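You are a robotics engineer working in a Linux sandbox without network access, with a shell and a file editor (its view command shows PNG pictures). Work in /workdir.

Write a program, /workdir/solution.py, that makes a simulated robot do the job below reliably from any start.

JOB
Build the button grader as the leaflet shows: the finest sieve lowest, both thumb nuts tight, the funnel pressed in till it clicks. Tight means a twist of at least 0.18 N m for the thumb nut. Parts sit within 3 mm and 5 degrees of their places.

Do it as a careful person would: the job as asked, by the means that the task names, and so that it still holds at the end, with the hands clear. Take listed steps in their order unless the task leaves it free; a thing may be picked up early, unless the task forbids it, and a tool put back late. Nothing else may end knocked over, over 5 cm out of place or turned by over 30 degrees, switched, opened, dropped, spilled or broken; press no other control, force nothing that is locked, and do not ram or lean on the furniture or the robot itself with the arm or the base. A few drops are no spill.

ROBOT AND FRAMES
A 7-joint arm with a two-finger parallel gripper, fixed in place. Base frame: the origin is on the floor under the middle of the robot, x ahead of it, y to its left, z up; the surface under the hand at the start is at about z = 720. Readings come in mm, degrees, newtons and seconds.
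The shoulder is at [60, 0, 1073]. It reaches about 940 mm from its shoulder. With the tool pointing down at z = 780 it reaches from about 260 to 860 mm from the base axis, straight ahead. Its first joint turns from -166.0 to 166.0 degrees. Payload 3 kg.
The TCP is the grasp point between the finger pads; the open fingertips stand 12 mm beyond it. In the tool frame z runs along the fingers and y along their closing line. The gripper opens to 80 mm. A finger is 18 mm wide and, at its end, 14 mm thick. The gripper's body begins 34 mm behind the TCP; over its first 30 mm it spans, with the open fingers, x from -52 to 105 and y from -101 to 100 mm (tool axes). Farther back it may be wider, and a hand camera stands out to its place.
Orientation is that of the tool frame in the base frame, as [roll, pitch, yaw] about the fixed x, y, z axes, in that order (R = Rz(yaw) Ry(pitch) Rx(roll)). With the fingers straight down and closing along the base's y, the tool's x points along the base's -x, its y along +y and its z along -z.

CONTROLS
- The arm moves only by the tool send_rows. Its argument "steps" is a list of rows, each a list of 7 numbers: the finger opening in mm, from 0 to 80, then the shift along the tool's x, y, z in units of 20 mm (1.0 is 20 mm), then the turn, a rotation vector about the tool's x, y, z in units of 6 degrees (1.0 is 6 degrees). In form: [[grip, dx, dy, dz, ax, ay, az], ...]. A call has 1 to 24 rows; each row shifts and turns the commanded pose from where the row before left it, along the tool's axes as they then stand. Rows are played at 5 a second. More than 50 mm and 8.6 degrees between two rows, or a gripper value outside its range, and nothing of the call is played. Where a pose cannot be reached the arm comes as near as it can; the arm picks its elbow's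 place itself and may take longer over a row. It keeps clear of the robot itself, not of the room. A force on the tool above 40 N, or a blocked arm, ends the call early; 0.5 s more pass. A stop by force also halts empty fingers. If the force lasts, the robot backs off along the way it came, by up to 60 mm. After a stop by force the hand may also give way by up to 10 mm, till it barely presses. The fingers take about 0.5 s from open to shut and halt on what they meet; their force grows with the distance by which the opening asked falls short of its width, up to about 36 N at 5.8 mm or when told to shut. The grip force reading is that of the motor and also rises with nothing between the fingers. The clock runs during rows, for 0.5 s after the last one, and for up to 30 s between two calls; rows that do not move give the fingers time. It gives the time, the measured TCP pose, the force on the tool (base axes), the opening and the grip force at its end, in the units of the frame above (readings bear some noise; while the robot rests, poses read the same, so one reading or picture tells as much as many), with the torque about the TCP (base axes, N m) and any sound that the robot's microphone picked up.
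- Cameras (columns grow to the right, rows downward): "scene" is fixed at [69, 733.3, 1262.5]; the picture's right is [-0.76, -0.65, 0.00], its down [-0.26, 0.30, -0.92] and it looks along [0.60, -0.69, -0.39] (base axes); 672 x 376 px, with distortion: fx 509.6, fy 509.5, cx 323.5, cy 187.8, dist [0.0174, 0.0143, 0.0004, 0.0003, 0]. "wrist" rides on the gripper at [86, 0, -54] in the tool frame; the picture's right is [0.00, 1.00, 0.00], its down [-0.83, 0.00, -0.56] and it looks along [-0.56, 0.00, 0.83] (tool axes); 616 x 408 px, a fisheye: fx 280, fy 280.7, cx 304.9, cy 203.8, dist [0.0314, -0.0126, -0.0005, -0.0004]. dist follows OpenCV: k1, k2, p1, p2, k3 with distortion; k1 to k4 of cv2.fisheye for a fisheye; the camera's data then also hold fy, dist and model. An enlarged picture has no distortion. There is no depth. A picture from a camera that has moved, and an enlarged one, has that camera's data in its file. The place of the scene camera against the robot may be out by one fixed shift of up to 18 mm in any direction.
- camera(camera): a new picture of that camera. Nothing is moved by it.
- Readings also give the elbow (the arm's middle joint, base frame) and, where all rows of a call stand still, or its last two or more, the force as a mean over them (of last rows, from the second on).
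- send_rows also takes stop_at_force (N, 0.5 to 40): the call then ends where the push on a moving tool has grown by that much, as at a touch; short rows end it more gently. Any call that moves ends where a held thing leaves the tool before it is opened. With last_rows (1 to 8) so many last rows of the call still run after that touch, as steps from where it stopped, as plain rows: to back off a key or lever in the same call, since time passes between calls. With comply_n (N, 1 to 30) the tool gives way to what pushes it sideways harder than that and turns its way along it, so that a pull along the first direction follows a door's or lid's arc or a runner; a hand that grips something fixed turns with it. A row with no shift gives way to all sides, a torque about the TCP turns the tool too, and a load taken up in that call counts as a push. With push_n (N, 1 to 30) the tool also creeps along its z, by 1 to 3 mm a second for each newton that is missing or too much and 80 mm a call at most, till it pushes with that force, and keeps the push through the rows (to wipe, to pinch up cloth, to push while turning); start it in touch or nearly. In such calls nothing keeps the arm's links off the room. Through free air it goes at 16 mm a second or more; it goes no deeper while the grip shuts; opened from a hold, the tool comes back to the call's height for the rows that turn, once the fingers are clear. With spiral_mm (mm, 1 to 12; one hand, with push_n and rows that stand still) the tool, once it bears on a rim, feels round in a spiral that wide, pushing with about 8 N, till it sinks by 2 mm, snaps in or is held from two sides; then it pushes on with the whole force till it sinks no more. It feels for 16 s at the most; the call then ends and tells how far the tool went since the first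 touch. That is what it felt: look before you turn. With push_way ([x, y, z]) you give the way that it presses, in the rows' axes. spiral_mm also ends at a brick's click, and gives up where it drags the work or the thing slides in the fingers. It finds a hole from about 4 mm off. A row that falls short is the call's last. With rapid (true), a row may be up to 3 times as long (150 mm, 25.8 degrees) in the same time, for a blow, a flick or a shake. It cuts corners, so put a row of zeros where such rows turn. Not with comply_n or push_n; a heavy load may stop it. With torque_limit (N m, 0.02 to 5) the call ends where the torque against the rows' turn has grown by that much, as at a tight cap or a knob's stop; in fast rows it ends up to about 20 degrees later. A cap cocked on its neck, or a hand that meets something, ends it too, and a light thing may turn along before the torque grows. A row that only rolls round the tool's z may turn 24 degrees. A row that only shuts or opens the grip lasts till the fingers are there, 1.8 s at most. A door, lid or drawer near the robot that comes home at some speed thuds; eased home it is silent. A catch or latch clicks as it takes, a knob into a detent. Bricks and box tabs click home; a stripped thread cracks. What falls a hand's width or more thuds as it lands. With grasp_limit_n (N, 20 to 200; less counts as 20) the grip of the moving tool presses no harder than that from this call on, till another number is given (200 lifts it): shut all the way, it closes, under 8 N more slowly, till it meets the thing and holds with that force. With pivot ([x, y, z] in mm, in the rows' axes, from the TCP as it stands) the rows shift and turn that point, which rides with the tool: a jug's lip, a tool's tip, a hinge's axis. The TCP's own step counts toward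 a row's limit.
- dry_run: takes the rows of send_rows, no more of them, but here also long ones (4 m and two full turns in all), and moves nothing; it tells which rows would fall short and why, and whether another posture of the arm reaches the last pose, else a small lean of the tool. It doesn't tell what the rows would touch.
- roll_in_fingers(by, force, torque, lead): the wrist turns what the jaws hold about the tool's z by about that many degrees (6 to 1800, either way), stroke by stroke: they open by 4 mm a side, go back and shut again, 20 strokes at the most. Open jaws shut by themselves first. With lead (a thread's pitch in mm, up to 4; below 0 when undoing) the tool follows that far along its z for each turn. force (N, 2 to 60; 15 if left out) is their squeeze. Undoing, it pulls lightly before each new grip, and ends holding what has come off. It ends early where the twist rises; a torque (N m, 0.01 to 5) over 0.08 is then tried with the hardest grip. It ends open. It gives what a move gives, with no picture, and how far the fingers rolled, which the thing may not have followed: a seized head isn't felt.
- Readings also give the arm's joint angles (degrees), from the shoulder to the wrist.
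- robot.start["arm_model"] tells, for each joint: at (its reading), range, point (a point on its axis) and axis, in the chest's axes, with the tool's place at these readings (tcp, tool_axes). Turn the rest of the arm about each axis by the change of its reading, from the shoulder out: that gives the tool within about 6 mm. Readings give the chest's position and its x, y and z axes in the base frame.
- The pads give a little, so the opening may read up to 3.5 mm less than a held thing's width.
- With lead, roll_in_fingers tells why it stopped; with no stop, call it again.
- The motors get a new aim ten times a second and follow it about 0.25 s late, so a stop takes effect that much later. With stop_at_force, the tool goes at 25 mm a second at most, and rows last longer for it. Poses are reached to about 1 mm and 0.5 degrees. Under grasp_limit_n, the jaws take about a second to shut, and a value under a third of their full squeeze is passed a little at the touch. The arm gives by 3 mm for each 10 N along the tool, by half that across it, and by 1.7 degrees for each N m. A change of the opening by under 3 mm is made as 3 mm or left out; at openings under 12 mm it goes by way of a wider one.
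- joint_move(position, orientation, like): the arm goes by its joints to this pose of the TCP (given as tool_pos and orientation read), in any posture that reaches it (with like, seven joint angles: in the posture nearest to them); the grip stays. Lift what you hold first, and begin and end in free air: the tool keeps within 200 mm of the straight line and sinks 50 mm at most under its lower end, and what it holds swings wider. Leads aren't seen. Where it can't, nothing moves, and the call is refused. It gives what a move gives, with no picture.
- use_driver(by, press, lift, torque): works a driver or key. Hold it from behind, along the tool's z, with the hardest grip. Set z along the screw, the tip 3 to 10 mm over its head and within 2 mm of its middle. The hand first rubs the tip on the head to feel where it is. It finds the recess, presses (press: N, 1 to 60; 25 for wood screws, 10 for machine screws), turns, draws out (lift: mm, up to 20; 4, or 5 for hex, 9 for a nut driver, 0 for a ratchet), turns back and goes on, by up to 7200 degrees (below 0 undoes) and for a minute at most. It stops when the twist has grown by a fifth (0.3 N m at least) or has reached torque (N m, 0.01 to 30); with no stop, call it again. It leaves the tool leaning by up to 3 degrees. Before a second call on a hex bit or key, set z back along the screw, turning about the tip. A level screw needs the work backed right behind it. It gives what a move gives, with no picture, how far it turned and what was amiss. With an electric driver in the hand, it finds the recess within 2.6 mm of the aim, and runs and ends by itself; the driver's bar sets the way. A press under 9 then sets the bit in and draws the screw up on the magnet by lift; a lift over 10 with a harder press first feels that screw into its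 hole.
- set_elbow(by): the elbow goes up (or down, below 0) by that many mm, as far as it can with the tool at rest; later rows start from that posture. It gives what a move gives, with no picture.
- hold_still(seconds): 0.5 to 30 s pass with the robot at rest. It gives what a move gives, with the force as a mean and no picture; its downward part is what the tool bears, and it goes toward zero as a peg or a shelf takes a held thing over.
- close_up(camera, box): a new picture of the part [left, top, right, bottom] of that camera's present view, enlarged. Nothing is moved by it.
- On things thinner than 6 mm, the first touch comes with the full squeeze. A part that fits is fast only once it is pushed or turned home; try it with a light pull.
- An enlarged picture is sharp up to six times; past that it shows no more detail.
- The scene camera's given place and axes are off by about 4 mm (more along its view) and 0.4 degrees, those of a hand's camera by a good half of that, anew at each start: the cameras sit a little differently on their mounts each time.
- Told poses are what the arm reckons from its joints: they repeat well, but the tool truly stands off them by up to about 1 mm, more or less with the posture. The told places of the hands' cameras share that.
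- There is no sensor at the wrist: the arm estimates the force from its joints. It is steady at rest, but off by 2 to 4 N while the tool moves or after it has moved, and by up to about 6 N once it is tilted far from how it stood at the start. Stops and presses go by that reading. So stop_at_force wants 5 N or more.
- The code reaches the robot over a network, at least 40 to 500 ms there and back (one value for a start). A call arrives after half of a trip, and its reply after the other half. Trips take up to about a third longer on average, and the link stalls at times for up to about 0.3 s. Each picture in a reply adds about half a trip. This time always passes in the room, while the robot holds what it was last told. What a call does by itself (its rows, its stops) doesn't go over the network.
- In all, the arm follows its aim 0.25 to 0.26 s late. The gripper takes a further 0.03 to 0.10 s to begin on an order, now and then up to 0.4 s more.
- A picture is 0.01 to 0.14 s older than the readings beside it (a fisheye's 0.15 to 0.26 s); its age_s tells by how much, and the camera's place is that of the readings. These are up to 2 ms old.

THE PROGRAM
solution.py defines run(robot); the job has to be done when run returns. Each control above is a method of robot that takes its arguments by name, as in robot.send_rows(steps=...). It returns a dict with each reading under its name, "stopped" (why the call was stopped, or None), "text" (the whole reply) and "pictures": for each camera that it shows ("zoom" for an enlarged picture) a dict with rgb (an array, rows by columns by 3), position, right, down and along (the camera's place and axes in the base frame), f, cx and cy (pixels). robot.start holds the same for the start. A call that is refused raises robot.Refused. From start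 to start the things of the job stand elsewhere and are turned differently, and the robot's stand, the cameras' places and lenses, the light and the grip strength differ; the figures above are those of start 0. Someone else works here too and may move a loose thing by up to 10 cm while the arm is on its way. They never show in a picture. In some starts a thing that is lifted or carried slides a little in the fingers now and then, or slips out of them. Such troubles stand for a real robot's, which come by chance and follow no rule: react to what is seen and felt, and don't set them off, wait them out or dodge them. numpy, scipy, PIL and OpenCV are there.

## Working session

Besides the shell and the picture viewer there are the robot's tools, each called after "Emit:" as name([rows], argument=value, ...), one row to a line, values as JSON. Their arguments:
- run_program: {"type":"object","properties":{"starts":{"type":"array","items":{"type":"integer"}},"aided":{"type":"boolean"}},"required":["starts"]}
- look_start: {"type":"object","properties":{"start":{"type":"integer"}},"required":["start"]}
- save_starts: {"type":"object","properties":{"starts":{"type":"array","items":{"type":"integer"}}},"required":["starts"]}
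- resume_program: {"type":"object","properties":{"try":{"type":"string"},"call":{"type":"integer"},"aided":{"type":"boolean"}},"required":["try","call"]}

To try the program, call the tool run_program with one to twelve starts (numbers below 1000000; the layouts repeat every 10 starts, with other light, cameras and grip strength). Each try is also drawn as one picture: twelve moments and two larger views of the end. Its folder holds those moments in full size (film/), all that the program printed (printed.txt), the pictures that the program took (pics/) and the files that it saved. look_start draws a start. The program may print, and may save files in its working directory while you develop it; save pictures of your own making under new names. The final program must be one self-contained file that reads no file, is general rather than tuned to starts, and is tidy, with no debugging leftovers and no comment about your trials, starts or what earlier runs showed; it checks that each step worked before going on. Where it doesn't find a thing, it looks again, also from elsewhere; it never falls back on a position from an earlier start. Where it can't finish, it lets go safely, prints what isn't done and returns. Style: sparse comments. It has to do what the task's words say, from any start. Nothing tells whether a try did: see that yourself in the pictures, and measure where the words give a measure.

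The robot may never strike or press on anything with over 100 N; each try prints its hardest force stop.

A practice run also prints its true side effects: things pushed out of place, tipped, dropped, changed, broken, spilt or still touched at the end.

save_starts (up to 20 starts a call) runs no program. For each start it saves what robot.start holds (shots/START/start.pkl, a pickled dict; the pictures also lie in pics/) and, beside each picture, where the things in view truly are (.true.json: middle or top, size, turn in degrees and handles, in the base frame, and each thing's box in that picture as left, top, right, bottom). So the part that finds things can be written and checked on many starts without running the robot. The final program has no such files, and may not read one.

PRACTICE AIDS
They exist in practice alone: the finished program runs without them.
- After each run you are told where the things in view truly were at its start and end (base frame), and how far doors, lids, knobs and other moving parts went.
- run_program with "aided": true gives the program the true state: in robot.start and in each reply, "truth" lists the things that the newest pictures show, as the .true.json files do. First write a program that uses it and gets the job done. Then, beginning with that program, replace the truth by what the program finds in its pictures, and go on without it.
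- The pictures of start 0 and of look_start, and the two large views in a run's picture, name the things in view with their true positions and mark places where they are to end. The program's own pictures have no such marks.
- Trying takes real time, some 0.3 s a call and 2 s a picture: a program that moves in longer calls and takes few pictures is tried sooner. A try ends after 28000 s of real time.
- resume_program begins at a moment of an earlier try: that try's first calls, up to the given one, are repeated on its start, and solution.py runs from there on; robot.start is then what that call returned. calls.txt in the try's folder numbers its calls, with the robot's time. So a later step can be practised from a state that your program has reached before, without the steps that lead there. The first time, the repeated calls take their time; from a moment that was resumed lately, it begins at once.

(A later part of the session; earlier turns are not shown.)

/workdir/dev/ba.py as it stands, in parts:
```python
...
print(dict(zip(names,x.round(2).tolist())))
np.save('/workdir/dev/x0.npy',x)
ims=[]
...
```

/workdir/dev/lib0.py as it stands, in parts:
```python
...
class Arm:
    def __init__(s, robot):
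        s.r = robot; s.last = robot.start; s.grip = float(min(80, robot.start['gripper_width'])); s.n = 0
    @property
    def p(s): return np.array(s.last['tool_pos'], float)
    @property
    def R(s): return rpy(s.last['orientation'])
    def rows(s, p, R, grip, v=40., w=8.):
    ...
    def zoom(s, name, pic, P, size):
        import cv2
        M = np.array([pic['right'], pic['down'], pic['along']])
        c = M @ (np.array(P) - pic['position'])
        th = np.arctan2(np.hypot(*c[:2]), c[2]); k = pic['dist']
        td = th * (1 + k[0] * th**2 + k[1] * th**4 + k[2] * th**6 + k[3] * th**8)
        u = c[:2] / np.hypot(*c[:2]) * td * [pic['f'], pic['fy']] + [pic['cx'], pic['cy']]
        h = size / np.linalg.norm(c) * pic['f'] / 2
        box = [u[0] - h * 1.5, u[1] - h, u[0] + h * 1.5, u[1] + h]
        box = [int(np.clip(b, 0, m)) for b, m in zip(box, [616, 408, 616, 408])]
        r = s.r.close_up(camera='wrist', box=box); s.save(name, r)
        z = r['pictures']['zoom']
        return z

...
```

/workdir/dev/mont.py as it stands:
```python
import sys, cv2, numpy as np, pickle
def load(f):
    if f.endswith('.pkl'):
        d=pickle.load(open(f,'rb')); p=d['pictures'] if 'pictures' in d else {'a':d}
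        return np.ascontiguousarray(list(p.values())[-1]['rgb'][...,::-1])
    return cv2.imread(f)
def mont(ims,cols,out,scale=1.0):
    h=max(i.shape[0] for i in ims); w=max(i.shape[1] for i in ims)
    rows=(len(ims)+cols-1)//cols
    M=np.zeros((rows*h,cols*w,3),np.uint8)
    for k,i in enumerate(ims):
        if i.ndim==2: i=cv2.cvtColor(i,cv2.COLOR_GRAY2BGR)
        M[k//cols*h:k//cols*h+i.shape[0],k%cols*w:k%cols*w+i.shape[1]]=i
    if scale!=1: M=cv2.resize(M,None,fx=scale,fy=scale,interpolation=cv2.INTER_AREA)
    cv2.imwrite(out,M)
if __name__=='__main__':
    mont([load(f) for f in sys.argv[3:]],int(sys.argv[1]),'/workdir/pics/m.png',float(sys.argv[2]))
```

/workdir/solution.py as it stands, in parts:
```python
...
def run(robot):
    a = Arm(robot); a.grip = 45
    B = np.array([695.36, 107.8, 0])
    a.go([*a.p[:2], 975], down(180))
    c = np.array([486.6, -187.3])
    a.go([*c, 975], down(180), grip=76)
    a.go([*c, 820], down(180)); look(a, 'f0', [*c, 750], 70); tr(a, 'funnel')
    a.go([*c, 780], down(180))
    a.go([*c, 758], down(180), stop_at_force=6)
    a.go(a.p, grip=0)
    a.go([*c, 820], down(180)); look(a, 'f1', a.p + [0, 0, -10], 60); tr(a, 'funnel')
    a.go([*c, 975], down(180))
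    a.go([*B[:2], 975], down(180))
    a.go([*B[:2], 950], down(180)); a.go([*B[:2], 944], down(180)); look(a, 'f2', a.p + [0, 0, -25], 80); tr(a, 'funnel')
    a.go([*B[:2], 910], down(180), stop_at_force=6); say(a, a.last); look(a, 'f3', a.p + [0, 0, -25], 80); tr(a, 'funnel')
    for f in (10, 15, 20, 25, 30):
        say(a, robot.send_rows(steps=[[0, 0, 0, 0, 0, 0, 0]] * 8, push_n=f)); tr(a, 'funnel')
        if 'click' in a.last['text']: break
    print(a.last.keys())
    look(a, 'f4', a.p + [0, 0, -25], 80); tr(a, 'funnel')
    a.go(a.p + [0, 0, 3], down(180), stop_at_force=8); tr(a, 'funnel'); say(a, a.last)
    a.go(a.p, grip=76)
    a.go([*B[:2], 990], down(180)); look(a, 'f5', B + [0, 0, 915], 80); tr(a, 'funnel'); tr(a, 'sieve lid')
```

View /workdir/pics/m.png

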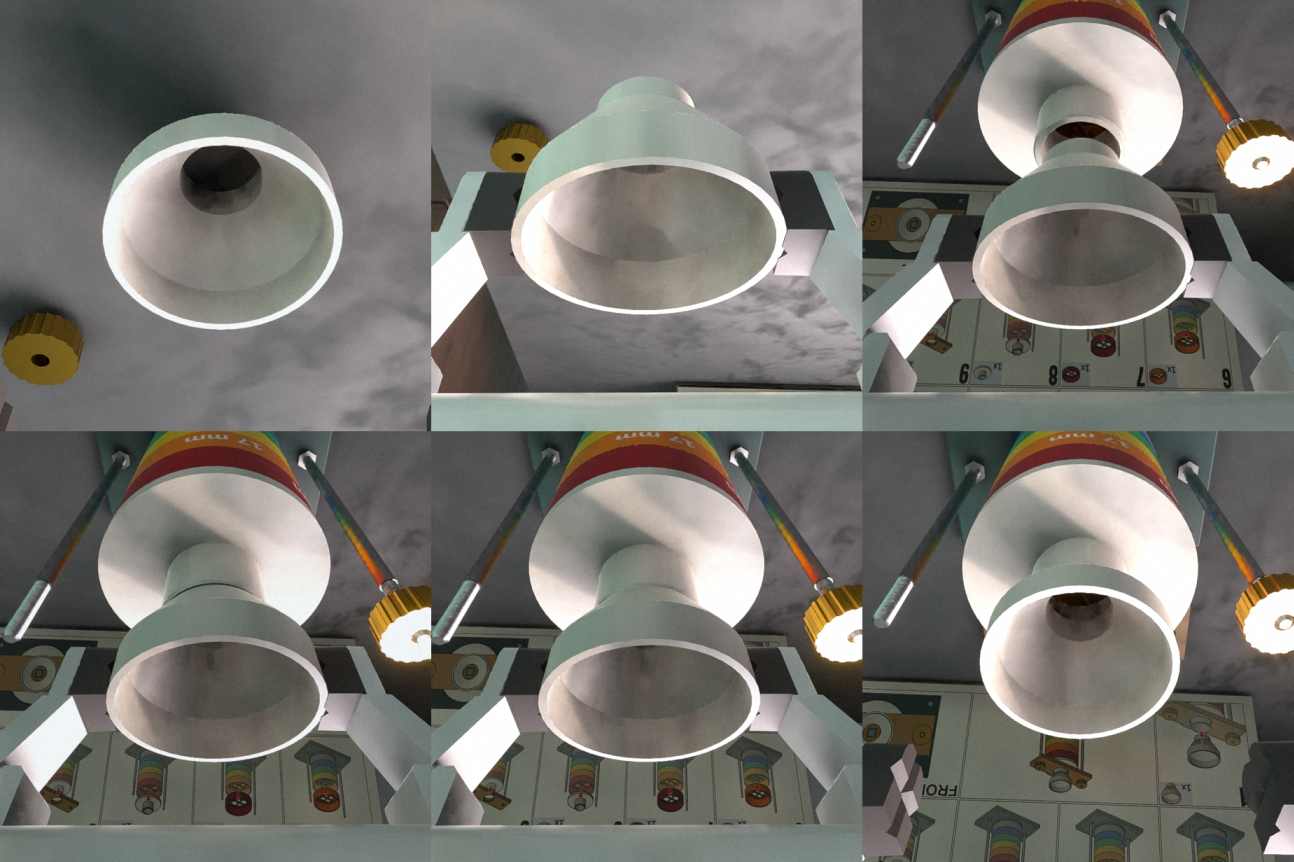

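```bash
mkdir -p /workdir/src && cd /workdir/src && cat > a_head.py <<'EOF'
"""Builds the button grader: pan, five sieves, lid, clamp bar, two thumb nuts, funnel.

Lengths are in mm and angles in degrees. A part's frame has its origin in the middle of
its underside and z along its axis.
"""
from dataclasses import dataclass, field

import cv2
import numpy as np
from scipy import ndimage
from scipy.optimize import linear_sum_assignment
from scipy.spatial.transform import Rotation

TABLE = 720.0
UP = np.array([0.0, 0.0, 1.0])
SHOULDER = np.array([60.0, 0.0, 1073.0])
ROD_OFFSET, ROD_TOP, PLATE_TOP = 68.0, 184.0, 12.0
STACK_PITCH, BAR_SEAT, FUNNEL_SEAT, THREAD_TOP, THREAD_LEAD = 22.0, 155.0, 165.0, 172.0, 1.0
WALL_RADIUS = 43.4
RINGS = ("catch pan", "blue sieve", "green sieve", "yellow sieve", "orange sieve", "red sieve")
HUES = {"blue sieve": 222, "green sieve": 145, "yellow sieve": 48, "orange sieve": 24, "red sieve": 356}
NUTS = ("first thumb nut", "second thumb nut")
ORDER = RINGS + ("sieve lid", "clamp bar") + NUTS + ("funnel",)


class Failed(Exception):
    """A step that did not work."""


# ---------------------------------------------------------------- geometry

def heading(angle):
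    a = np.radians(angle)
    return np.stack([np.cos(a), np.sin(a), np.zeros_like(a)], axis=-1)


def azimuth(v):
    return np.degrees(np.arctan2(v[..., 1], v[..., 0]))


def wrap(angle, period=360.0):
    return (angle + period / 2) % period - period / 2


def unit(v):
    return v / (np.linalg.norm(v, axis=-1, keepdims=True) + 1e-12)


def turn(vector):
    return Rotation.from_rotvec(vector, degrees=True).as_matrix()


def rotvec(matrix):
    return Rotation.from_matrix(matrix).as_rotvec(degrees=True)


def flat(v):
    return np.asarray(v, float) * [1, 1, 0]


@dataclass
class Pose:
    p: np.ndarray
    R: np.ndarray = field(default_factory=lambda: np.eye(3))

    def __matmul__(self, other):
        return Pose(self.p + self.R @ other.p, self.R @ other.R)

    def inverse(self):
        return Pose(-self.R.T @ self.p, self.R.T)

    def points(self, local):
        return np.asarray(local, float) @ self.R.T + self.p

    def shifted(self, by):
        return Pose(self.p + by, self.R)

    @property
    def yaw(self):
        return azimuth(self.R[:, 0])

    @property
    def tilt(self):
        return np.degrees(np.arccos(min(1.0, abs(self.R[2, 2]))))


def upright(xy, height=0.0, yaw=0.0):
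    return Pose(np.array([xy[0], xy[1], TABLE + height]), turn(UP * yaw))


def pointing_down(yaw, pitch=0.0):
    """Tool axes with x towards yaw, leaning by pitch about the closing line."""
    yaw, pitch = np.broadcast_arrays(np.asarray(yaw, float), np.asarray(pitch, float))
    angles = np.stack([np.full(yaw.shape, 180.0), -pitch, yaw], axis=-1)
    return Rotation.from_euler("xyz", angles, degrees=True).as_matrix()


@dataclass
class Shape:
    """The edges of a part as a camera sees them from above."""
    radius: float
    height: float
    circles: tuple          # x, radius, z
    slab: tuple = ()        # half length, half width, z
    walls: tuple = ()       # x, radius, lowest z, highest z

    def top_edges(self):
        points, tangents = [], []
        for x, radius, z in self.circles:
            a = np.linspace(0, 360, int(np.clip(2.2 * radius, 16, 72)), endpoint=False)
            points.append(heading(a) * radius + [x, 0, z])
            tangents.append(heading(a + 90))
        if self.slab:
            for k in range(4):
                along, out = self.slab[k % 2], self.slab[1 - k % 2]
                s = np.linspace(4 - along, along - 4, int(along / 2.5))[:, None]
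                points.append(heading(90.0 * k) * s + heading(90.0 * k + 90) * out + UP * self.slab[2])
                tangents.append(heading(90.0 * k) + 0 * s)
        return np.vstack(points), np.vstack(tangents)

    def edges(self, eye):
        points, tangents = ([a] for a in self.top_edges())
        for x, radius, low, high in self.walls:
            centre = np.array([x, 0.0, 0.0])
            distance = np.linalg.norm(flat(eye - centre))
            z = np.linspace(low, high, int(np.clip((high - low) / 3, 4, 24)))[:, None]
            for side in (-1, 1):
                a = azimuth(eye - centre) + side * np.degrees(np.arccos(min(1.0, radius / distance)))
                points.append(centre + heading(a) * radius + UP * z)
                tangents.append(UP + 0 * z)
        return np.vstack(points), np.vstack(tangents)


SHAPES = {
    "base": Shape(100, 18, ((0, 47, 18), (0, 42, 18)), (84.1, 54.3, 10.6),
                  ((-ROD_OFFSET, 3.35, 25, 155), (ROD_OFFSET, 3.35, 25, 155))),
    "ring": Shape(45, 28, ((0, 45, 28), (0, 41.85, 28))),
    "lid": Shape(45, 34, ((0, 45, 11), (0, 18, 34), (0, 15.3, 34))),
    "bar": Shape(86, 10, ((0, 19.5, 10), (-ROD_OFFSET, 4.3, 10), (ROD_OFFSET, 4.3, 10)), (82.1, 27.1, 10)),
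    "nut": Shape(13.5, 14, ((0, 13.2, 14), (0, 3.1, 14))),
    "funnel": Shape(29, 43, ((0, 29, 43), (0, 26.7, 43))),
}


def kind_of(name):
    return "ring" if name in RINGS else name.split()[-1]


EOF
cat > b_vision.py <<'EOF'
# ---------------------------------------------------------------- pictures

def finger_balls(opening):
    """Spheres (x, y, z, radius) that cover both fingers, in tool axes."""
    one = [(x, y, z, 5.0) for x in (-4.5, 4.5) for y in (4.5, 9.5) for z in (7.0, 0.0)]
    one += [(0, 9, -6, 10.0), (0, 17, -16, 11.0), (0, 22, -27, 12.0)]
    one = np.array(one) + [0, opening / 2, 0, 0]
    return np.vstack([one, one * [1, -1, 1, 1]])


class View:
    """A picture of the hand camera. mount is the shared correction of that camera's place."""

    def __init__(self, picture, tool, opening, mount):
        self.rgb, self.tool, self.mount = picture["rgb"], tool, mount
        self.told_position = np.array(picture["position"], float)
        u, _, vt = np.linalg.svd(np.array([picture[k] for k in ("right", "down", "along")], float))
        self.told_axes = u @ vt
        self.f = np.array([picture["f"], picture.get("fy", picture["f"])])
        self.centre = np.array([picture["cx"], picture["cy"]])
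        self.fisheye = np.array(picture["dist"]) if picture.get("model") == "fisheye" else None
        self.tone = cv2.GaussianBlur(np.sqrt(self.rgb.astype(np.float32) + 8) * 16, (0, 0), 0.8)
        self.open = self.unblocked(opening)

    def camera(self, change=0.0):
        mount = self.mount + change
        return self.told_position + mount[:3] @ self.told_axes, turn(mount[3:]) @ self.told_axes

    def bend(self, angle):
        return 1 + sum(k * angle ** (2 * i + 2) for i, k in enumerate(self.fisheye))

    def project(self, points, change=0.0):
        position, axes = self.camera(change)
        c = (points - position) @ axes.T
        if self.fisheye is None:
            return c[..., :2] / np.maximum(c[..., 2:], 1e-3) * self.f + self.centre
        off_axis = np.linalg.norm(c[..., :2], axis=-1, keepdims=True) + 1e-9
        angle = np.minimum(np.arctan2(off_axis, c[..., 2:]), 1.4)
        return c[..., :2] / off_axis * angle * self.bend(angle) * self.f + self.centre

    def rays(self, pixels):
        x = (pixels - self.centre) / self.f
        if self.fisheye is not None:
            angle = seen = np.linalg.norm(x, axis=-1, keepdims=True) + 1e-9
            for _ in range(5):
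                angle = seen / self.bend(angle)
            x = x / seen * np.tan(np.minimum(angle, 1.5))
        return unit(np.concatenate([x, np.ones_like(x[..., :1])], axis=-1)) @ self.camera()[1]

    def grid(self, step=1):
        rows, columns = np.mgrid[:self.rgb.shape[0]:step, :self.rgb.shape[1]:step]
        return np.stack([columns, rows], axis=-1).astype(float)

    def unblocked(self, opening):
        """1 where the picture shows the room rather than the hand or the lens's rim."""
        rays = self.rays(self.grid(2))
        position, axes = self.camera()
        free = rays @ axes[2] > np.cos(1.07)
        rays, eye = rays @ self.tool.R, self.tool.inverse().points(position)
        free &= rays[..., 2] > -0.36 * rays[..., 0]
        for ball in finger_balls(opening):
            to_ball = ball[:3] - eye
            free &= rays @ unit(to_ball) < np.sqrt(1 - (ball[3] + 0.8) ** 2 / (to_ball @ to_ball))
        free = cv2.resize(free.astype(np.float32), self.rgb.shape[1::-1], interpolation=cv2.INTER_NEAREST)
        return cv2.erode(free, np.ones((5, 5)), borderValue=0)

    def colours(self, points):
        pixels = self.project(points)[None]
        return sample(self.rgb, pixels)[0][sample(self.open, pixels)[0] > 0.9].astype(float)


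def sample(image, pixels, method=cv2.INTER_LINEAR):
    return cv2.remap(image, np.clip(pixels, -9, 9999).astype(np.float32), None, method)


class Chart:
    """Edge directions on level planes round a point, pooled over several views."""

    def __init__(self, views, centre, reach, step):
        self.views, self.step, self.layers = views, step, {}
        self.size = 8 * int(np.ceil(reach / step / 4))
        self.origin = np.array(centre[:2]) - (self.size - 1) * step / 2

    def cells(self, points):
        return (np.asarray(points)[..., :2] - self.origin) / self.step

    def rectified(self, view, z):
        """The view as it would lie on the plane at height z, and its weight there."""
        s = (np.arange(-1, self.size // 8 + 1) * 8 + 3.5) * self.step
        points = np.stack(np.meshgrid(s + self.origin[0], s + self.origin[1], [TABLE + z]), axis=-1)[:, :, 0]
        to_eye = view.camera()[0] - points
        sharpness = view.f[0] * to_eye[..., 2] / (to_eye ** 2).sum(axis=-1) * self.step
        coarse = np.dstack([view.project(points).clip(-2000, 3000), np.minimum(sharpness, 1) ** 2])
        fine = cv2.resize(coarse.astype(np.float32), None, fx=8, fy=8)[8:-8, 8:-8]
        blur = 0.4 * sharpness.max()
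        tone = cv2.GaussianBlur(view.tone, (0, 0), blur) if blur > 0.6 else view.tone
        return sample(tone, fine[..., :2]), (sample(view.open, fine[..., :2]) > 0.99) * fine[..., 2]

    def layer(self, z):
        if z not in self.layers:
            total, weights = 0, 1e-3
            for view in self.views:
                image, weight = self.rectified(view, z)
                gx, gy = (cv2.Sobel(image, -1, *d, scale=1 / 8) for d in ((1, 0), (0, 1)))
                xx, yy, xy = (gx * gx).sum(axis=2), (gy * gy).sum(axis=2), (gx * gy).sum(axis=2)
                total = total + (xx - yy + 2j * xy) * (weight / (xx + yy + 30))
                weights = weights + weight
            self.layers[z] = total / weights
        return self.layers[z]

    def match(self, shape, xy, yaw):
        """How well the shape's top edges agree with the chart at each of the places xy."""
        points, tangents = (a @ turn(UP * yaw).T for a in shape.top_edges())
        normals = -np.exp(-2j * np.radians(azimuth(tangents)))
        cells = np.rint(self.cells(xy[:, None] + points[:, :2])).astype(int).clip(0, self.size - 1)
        heights = points[:, 2].round(1)
        return sum((self.layer(z)[cells[:, heights == z, 1], cells[:, heights == z, 0]]
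                    * normals[heights == z]).real.sum(axis=1) for z in set(heights)) / len(points)

    def find(self, kind, count, height=0.0):
        """The best places for a kind of part that stands at this height, as (score, pose)."""
        shape = SHAPES[kind]
        circles = [(radius, z) for x, radius, z in shape.circles if x == 0]
        score = 0
        for radius, z in circles:
            half = int(radius / self.step) + 2
            y, x = np.mgrid[-half:half + 1, -half:half + 1]
            band = np.maximum(0, 1 - abs(np.hypot(x, y) - radius / self.step))
            kernel = band / band.sum() * np.exp(2j * np.arctan2(y, x))
            layer = self.layer(z + height)
            score = score + sum(cv2.filter2D(np.float32(part(layer)), -1, np.float32(part(kernel)))
                                for part in (np.real, np.imag)) / len(circles)
        peaks = np.argwhere(score == ndimage.maximum_filter(score, int(circles[0][0] / self.step / 2)))
        peaks = peaks[np.argsort(-score[tuple(peaks.T)])[:count]]
        found = []
        for row, column in peaks:
            xy, yaw, value = self.origin + np.array([column, row]) * self.step, 0.0, score[row, column]
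            if shape.slab:
                near = xy + np.mgrid[-2:3, -2:3].reshape(2, -1).T * self.step
                lifted = Shape(0, 0, tuple((x, r, z + height) for x, r, z in shape.circles),
                               shape.slab[:2] + (shape.slab[2] + height,))
                table = np.array([self.match(lifted, near, a) for a in np.arange(0, 180, 1.5)])
                i, j = np.unravel_index(table.argmax(), table.shape)
                xy, yaw, value = near[j], 1.5 * i, table.max()
            found.append((float(value), upright(xy, height, yaw)))
        return sorted(found, key=lambda item: -item[0])


class EdgeFit:
    """Lays a shape's edges on the edges in pictures, by moving its pose and the camera's mount.

    spread is the doubt about the pose: shifts along and turns about its own axes, through pivot.
    """

    def __init__(self, views, shape, pose, spread, pivot=(0, 0, 0), mount_spread=(0,) * 6):
        self.views, self.shape, self.start = views, shape, pose
        self.pivot = np.array(pivot, float)
        self.spread = np.r_[spread, mount_spread].astype(float)
        self.free = np.flatnonzero(self.spread)
        self.random = np.random.default_rng(0)

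    def expand(self, x):
        change = np.zeros(12)
        change[self.free] = x * self.spread[self.free]
        R = turn(change[3:6])
        return self.start @ Pose(self.pivot + change[:3] - R @ self.pivot, R), change[6:]

    def probe(self, x, scale):
        """Edge strengths along the normals of the shape's edges, and how these move with x."""
        pose, mount = self.expand(x)
        nudged = [self.expand(x + 0.01 * e) for e in np.eye(len(x))]
        rows = []
        for view in self.views:
            points, tangents = self.shape.edges(pose.inverse().points(view.camera(mount)[0]))
            pixels = view.project(pose.points(points), mount)
            seen = sample(view.open, pixels[None])[0] > 0.9
            points, tangents, pixels = points[seen], tangents[seen], pixels[seen]
            along = unit(view.project(pose.points(points + 0.1 * tangents), mount) - pixels)
            normal = along[:, ::-1] * [1, -1]
            slopes = [((view.project(p.points(points), m) - pixels) * normal).sum(axis=1) for p, m in nudged]
            rows.append((view, pixels, along, normal, np.stack(slopes, axis=1) * 100))
        slopes = np.vstack([row[-1] for row in rows])
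        if len(slopes) < 20:
            raise Failed("the part is out of sight")
        typical = scale * np.median(np.linalg.norm(slopes, axis=1))
        width = int(np.clip(3.5 * typical, 4, 90))
        offsets = np.arange(-width - 0.5, width + 0.6, 0.5)[:, None]
        strengths = []
        for view, pixels, along, normal, _ in rows:
            if len(pixels):
                line = pixels[:, None] + normal[:, None] * offsets
                strips = [sample(view.tone, line + k * along[:, None], cv2.INTER_CUBIC) for k in (-2, 0, 2)]
                mean = sum(strips) / 3
                across = np.linalg.norm(mean[:, 2:] - mean[:, :-2], axis=2)
                lengthwise = np.linalg.norm(strips[2] - strips[0], axis=2)[:, 1:-1] / 4
                strengths.append(np.maximum(across - lengthwise, 0) * sample(view.open, line[:, 1:-1]))
        g = np.vstack(strengths)
        peak = np.zeros_like(g)
        peak[:, 1:-1] = (g[:, 1:-1] > g[:, :-2]) & (g[:, 1:-1] >= g[:, 2:])
        return slopes, g, peak * g ** 2 / (g ** 2 + 36), width, typical

    def search(self, x, scale, count):
        """Good places near x, found by drawing many and breeding the best."""
        slopes, _, peaks, width, typical = self.probe(x, scale)
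        sigma = 2 * max(0.7, typical / 5)
        table = np.minimum(ndimage.gaussian_filter1d(peaks, sigma, axis=1) * sigma * 2.5,
                           ndimage.maximum_filter1d(peaks, int(6 * sigma), axis=1))
        table[:, [0, -1]] = 0
        rows = np.arange(len(slopes))

        def value(steps):
            index = np.rint(2 * (steps @ slopes.T + width)).astype(int).clip(0, 2 * width * 2)
            return table[rows, index].mean(axis=1) - 0.003 * ((x + steps) ** 2).sum(axis=1)

        steps = self.random.normal(size=(min(4000, 150 * 2 ** len(x)), len(x))) * scale
        for narrowing in (0.3, 0.15):
            best = steps[np.argsort(-value(steps))[:10 * count]]
            brood = best[:, None] + self.random.normal(size=(len(best), 40, len(x))) * scale * narrowing
            brood[:, 0] = best
            steps = brood[np.arange(len(best)), value(brood.reshape(-1, len(x))).reshape(len(best), -1).argmax(1)]
        chosen = []
        for step in steps[np.argsort(-value(steps))]:
            if len(chosen) < count and all(abs(slopes @ (step - c)).mean() > sigma / 2 for c in chosen):
                chosen.append(step)
        return [x + step for step in chosen], typical

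    def polish(self, x):
        for tolerance in (1.5, 1.0, 0.7, 0.7):
            slopes, g, peaks, width, _ = self.probe(x, 0.0)
            offsets, rows = np.arange(g.shape[1]) / 2 - width, np.arange(len(g))
            i = (peaks / (1 + (offsets / tolerance) ** 2)).argmax(axis=1).clip(1, g.shape[1] - 2)
            a, b, c = g[rows, i - 1], g[rows, i], g[rows, i + 1]
            miss = offsets[i] + np.clip(0.25 * (a - c) / np.minimum(a - 2 * b + c, -1e-6), -0.3, 0.3)
            weight = peaks[rows, i] / (1 + (miss / tolerance) ** 2) ** 2
            x = x + np.linalg.solve(slopes.T @ (slopes * weight[:, None]) + np.eye(len(x)),
                                    slopes.T @ (weight * miss) - x)
        return float(np.mean(peaks[rows, i] * np.exp(-0.5 * miss ** 2))), x

    def solve(self):
        """Returns the share of edges that were met, the pose and the change of the mount."""
        zero = np.zeros(len(self.free))
        guesses, first = self.search(zero, 1.0, 5)
        results = []
        for x in guesses + [zero]:
            scale = 0.3
            while first * scale > 0.8:
                x, scale = self.search(x, scale, 1)[0][0], scale * 0.35
            results.append(self.polish(x))
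        score, x = max(results, key=lambda r: r[0] - 0.002 * r[1] @ r[1])
        return (score, *self.expand(x))


def fit(views, kind, pose, spread, pivot=(0, 0, 0)):
    try:
        return EdgeFit(views, SHAPES[kind], pose, spread, pivot).solve()[:2]
    except Failed:
        return 0.0, pose


EOF
cat > /workdir/dev/t.py <<'EOF'
import sys, pickle, time, json, glob, os, importlib.util
import numpy as np, cv2
np.set_printoptions(precision=2,suppress=True,linewidth=170)
src=''.join(open(f).read() for f in sorted(glob.glob('/workdir/src/[a-z]_*.py')))
open('/workdir/dev/sol.py','w').write(src)
sys.path.insert(0,'/workdir/dev')
from sol import *
from mont import mont
def rpy(o): return Rotation.from_euler('xyz',o,degrees=True).as_matrix()
def load(f,mount=None,opening=None,key=None):
    d=pickle.load(open(f,'rb')); p=d['pictures'][key] if key else list(d['pictures'].values())[-1]
    v=View(p,Pose(np.array(d['tool_pos']),rpy(d['orientation'])),d.get('gripper_width',80) if opening is None else opening,np.zeros(6) if mount is None else mount); v.d=d
    return v
def draw(v,items,sc=1,mask=True):
    im=v.rgb[...,::-1].astype(np.float32)
    if mask: im[...,2]+=(1-v.open)*50
    im=cv2.resize(im.clip(0,255).astype(np.uint8),None,fx=sc,fy=sc,interpolation=cv2.INTER_CUBIC)
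    for kind,pose in items:
        sh=SHAPES[kind] if isinstance(kind,str) else kind
        P,_=sh.edges(pose.inverse().points(v.camera()[0]))
        for u in (v.project(pose.points(P))+.5)*sc-.5:
            if np.all(np.abs(u)<1e4): cv2.circle(im,(int(u[0]*16),int(u[1]*16)),12,(255,0,255),-1,cv2.LINE_AA,4)
    return im
def show(ims,cols=2,scale=1.0): mont(ims,cols,'/workdir/pics/m.png',scale)
EOF
cd /workdir/dev && cat > t1.py <<'EOF'
from t import *
for s in range(10):
    v=load(f'/workdir/shots/{s}/start.pkl',key='wrist'); t0=time.time()
    c=Chart([v],v.tool.p+[150,0,0],650,1.5)
    f=c.find('base',14); t1=time.time()
    r=[fit([v],'base',p,(2,2,2,0,0,1.5)) for _,p in f[:3]]
    print(s,[(round(a,2),p.p[:2].round(),round(p.yaw),round(b,2)) for (a,_),(b,p) in zip(f,r)],round(t1-t0,1),round(time.time()-t1,1))
EOF
python3 t1.py
```

```text
0 [(0.63, array([689., 102.]), 89, 0.68), (0.58, array([699., -57.]), 90, 0.44), (0.56, array([572., -12.]), 162, 0.46)] 3.1 0.4
1 [(0.57, array([651.,  39.]), 112, 0.28), (0.56, array([ 467., -101.]), 36, 0.39), (0.54, array([464.,  73.]), 1, 0.43)] 2.8 0.3
2 [(0.65, array([527., 159.]), 84, 0.5), (0.63, array([638., 157.]), 89, 0.62), (0.58, array([615., 391.]), 30, 0.46)] 3.2 0.4
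3 [(0.58, array([556., 143.]), 3, 0.46), (0.53, array([447., 287.]), 51, 0.39), (0.53, array([749., 383.]), 38, 0.37)] 3.8 0.4
4 [(0.63, array([388., 639.]), 0, 0.71), (0.55, array([228., 727.]), 163, 0.5), (0.52, array([692., 482.]), 153, 0.44)] 3.7 0.3
5 [(0.58, array([332., 446.]), 90, 0.45), (0.53, array([498., 263.]), 24, 0.45), (0.51, array([523., 580.]), 159, 0.38)] 3.7 0.4
6 [(0.6, array([550., 420.]), 135, 0.69), (0.55, array([381., 480.]), 50, 0.47), (0.54, array([426., 707.]), 133, 0.41)] 3.7 0.4
7 [(0.56, array([456., 265.]), 111, 0.44), (0.55, array([339., 461.]), 20, 0.43), (0.54, array([504., 472.]), 136, 0.38)] 3.8 0.4
8 [(0.52, array([-20., 734.]), 166, 0.34), (0.49, array([143., 615.]), 87, 0.46), (0.48, array([ 12., 564.]), 70, 0.41)] 3.6 0.4
9 [(0.72, array([692., 207.]), 90, 0.72), (0.6, array([602.,  77.]), 169, 0.53), (0.58, array([593., 207.]), 85, 0.48)] 3.7 0.4
```

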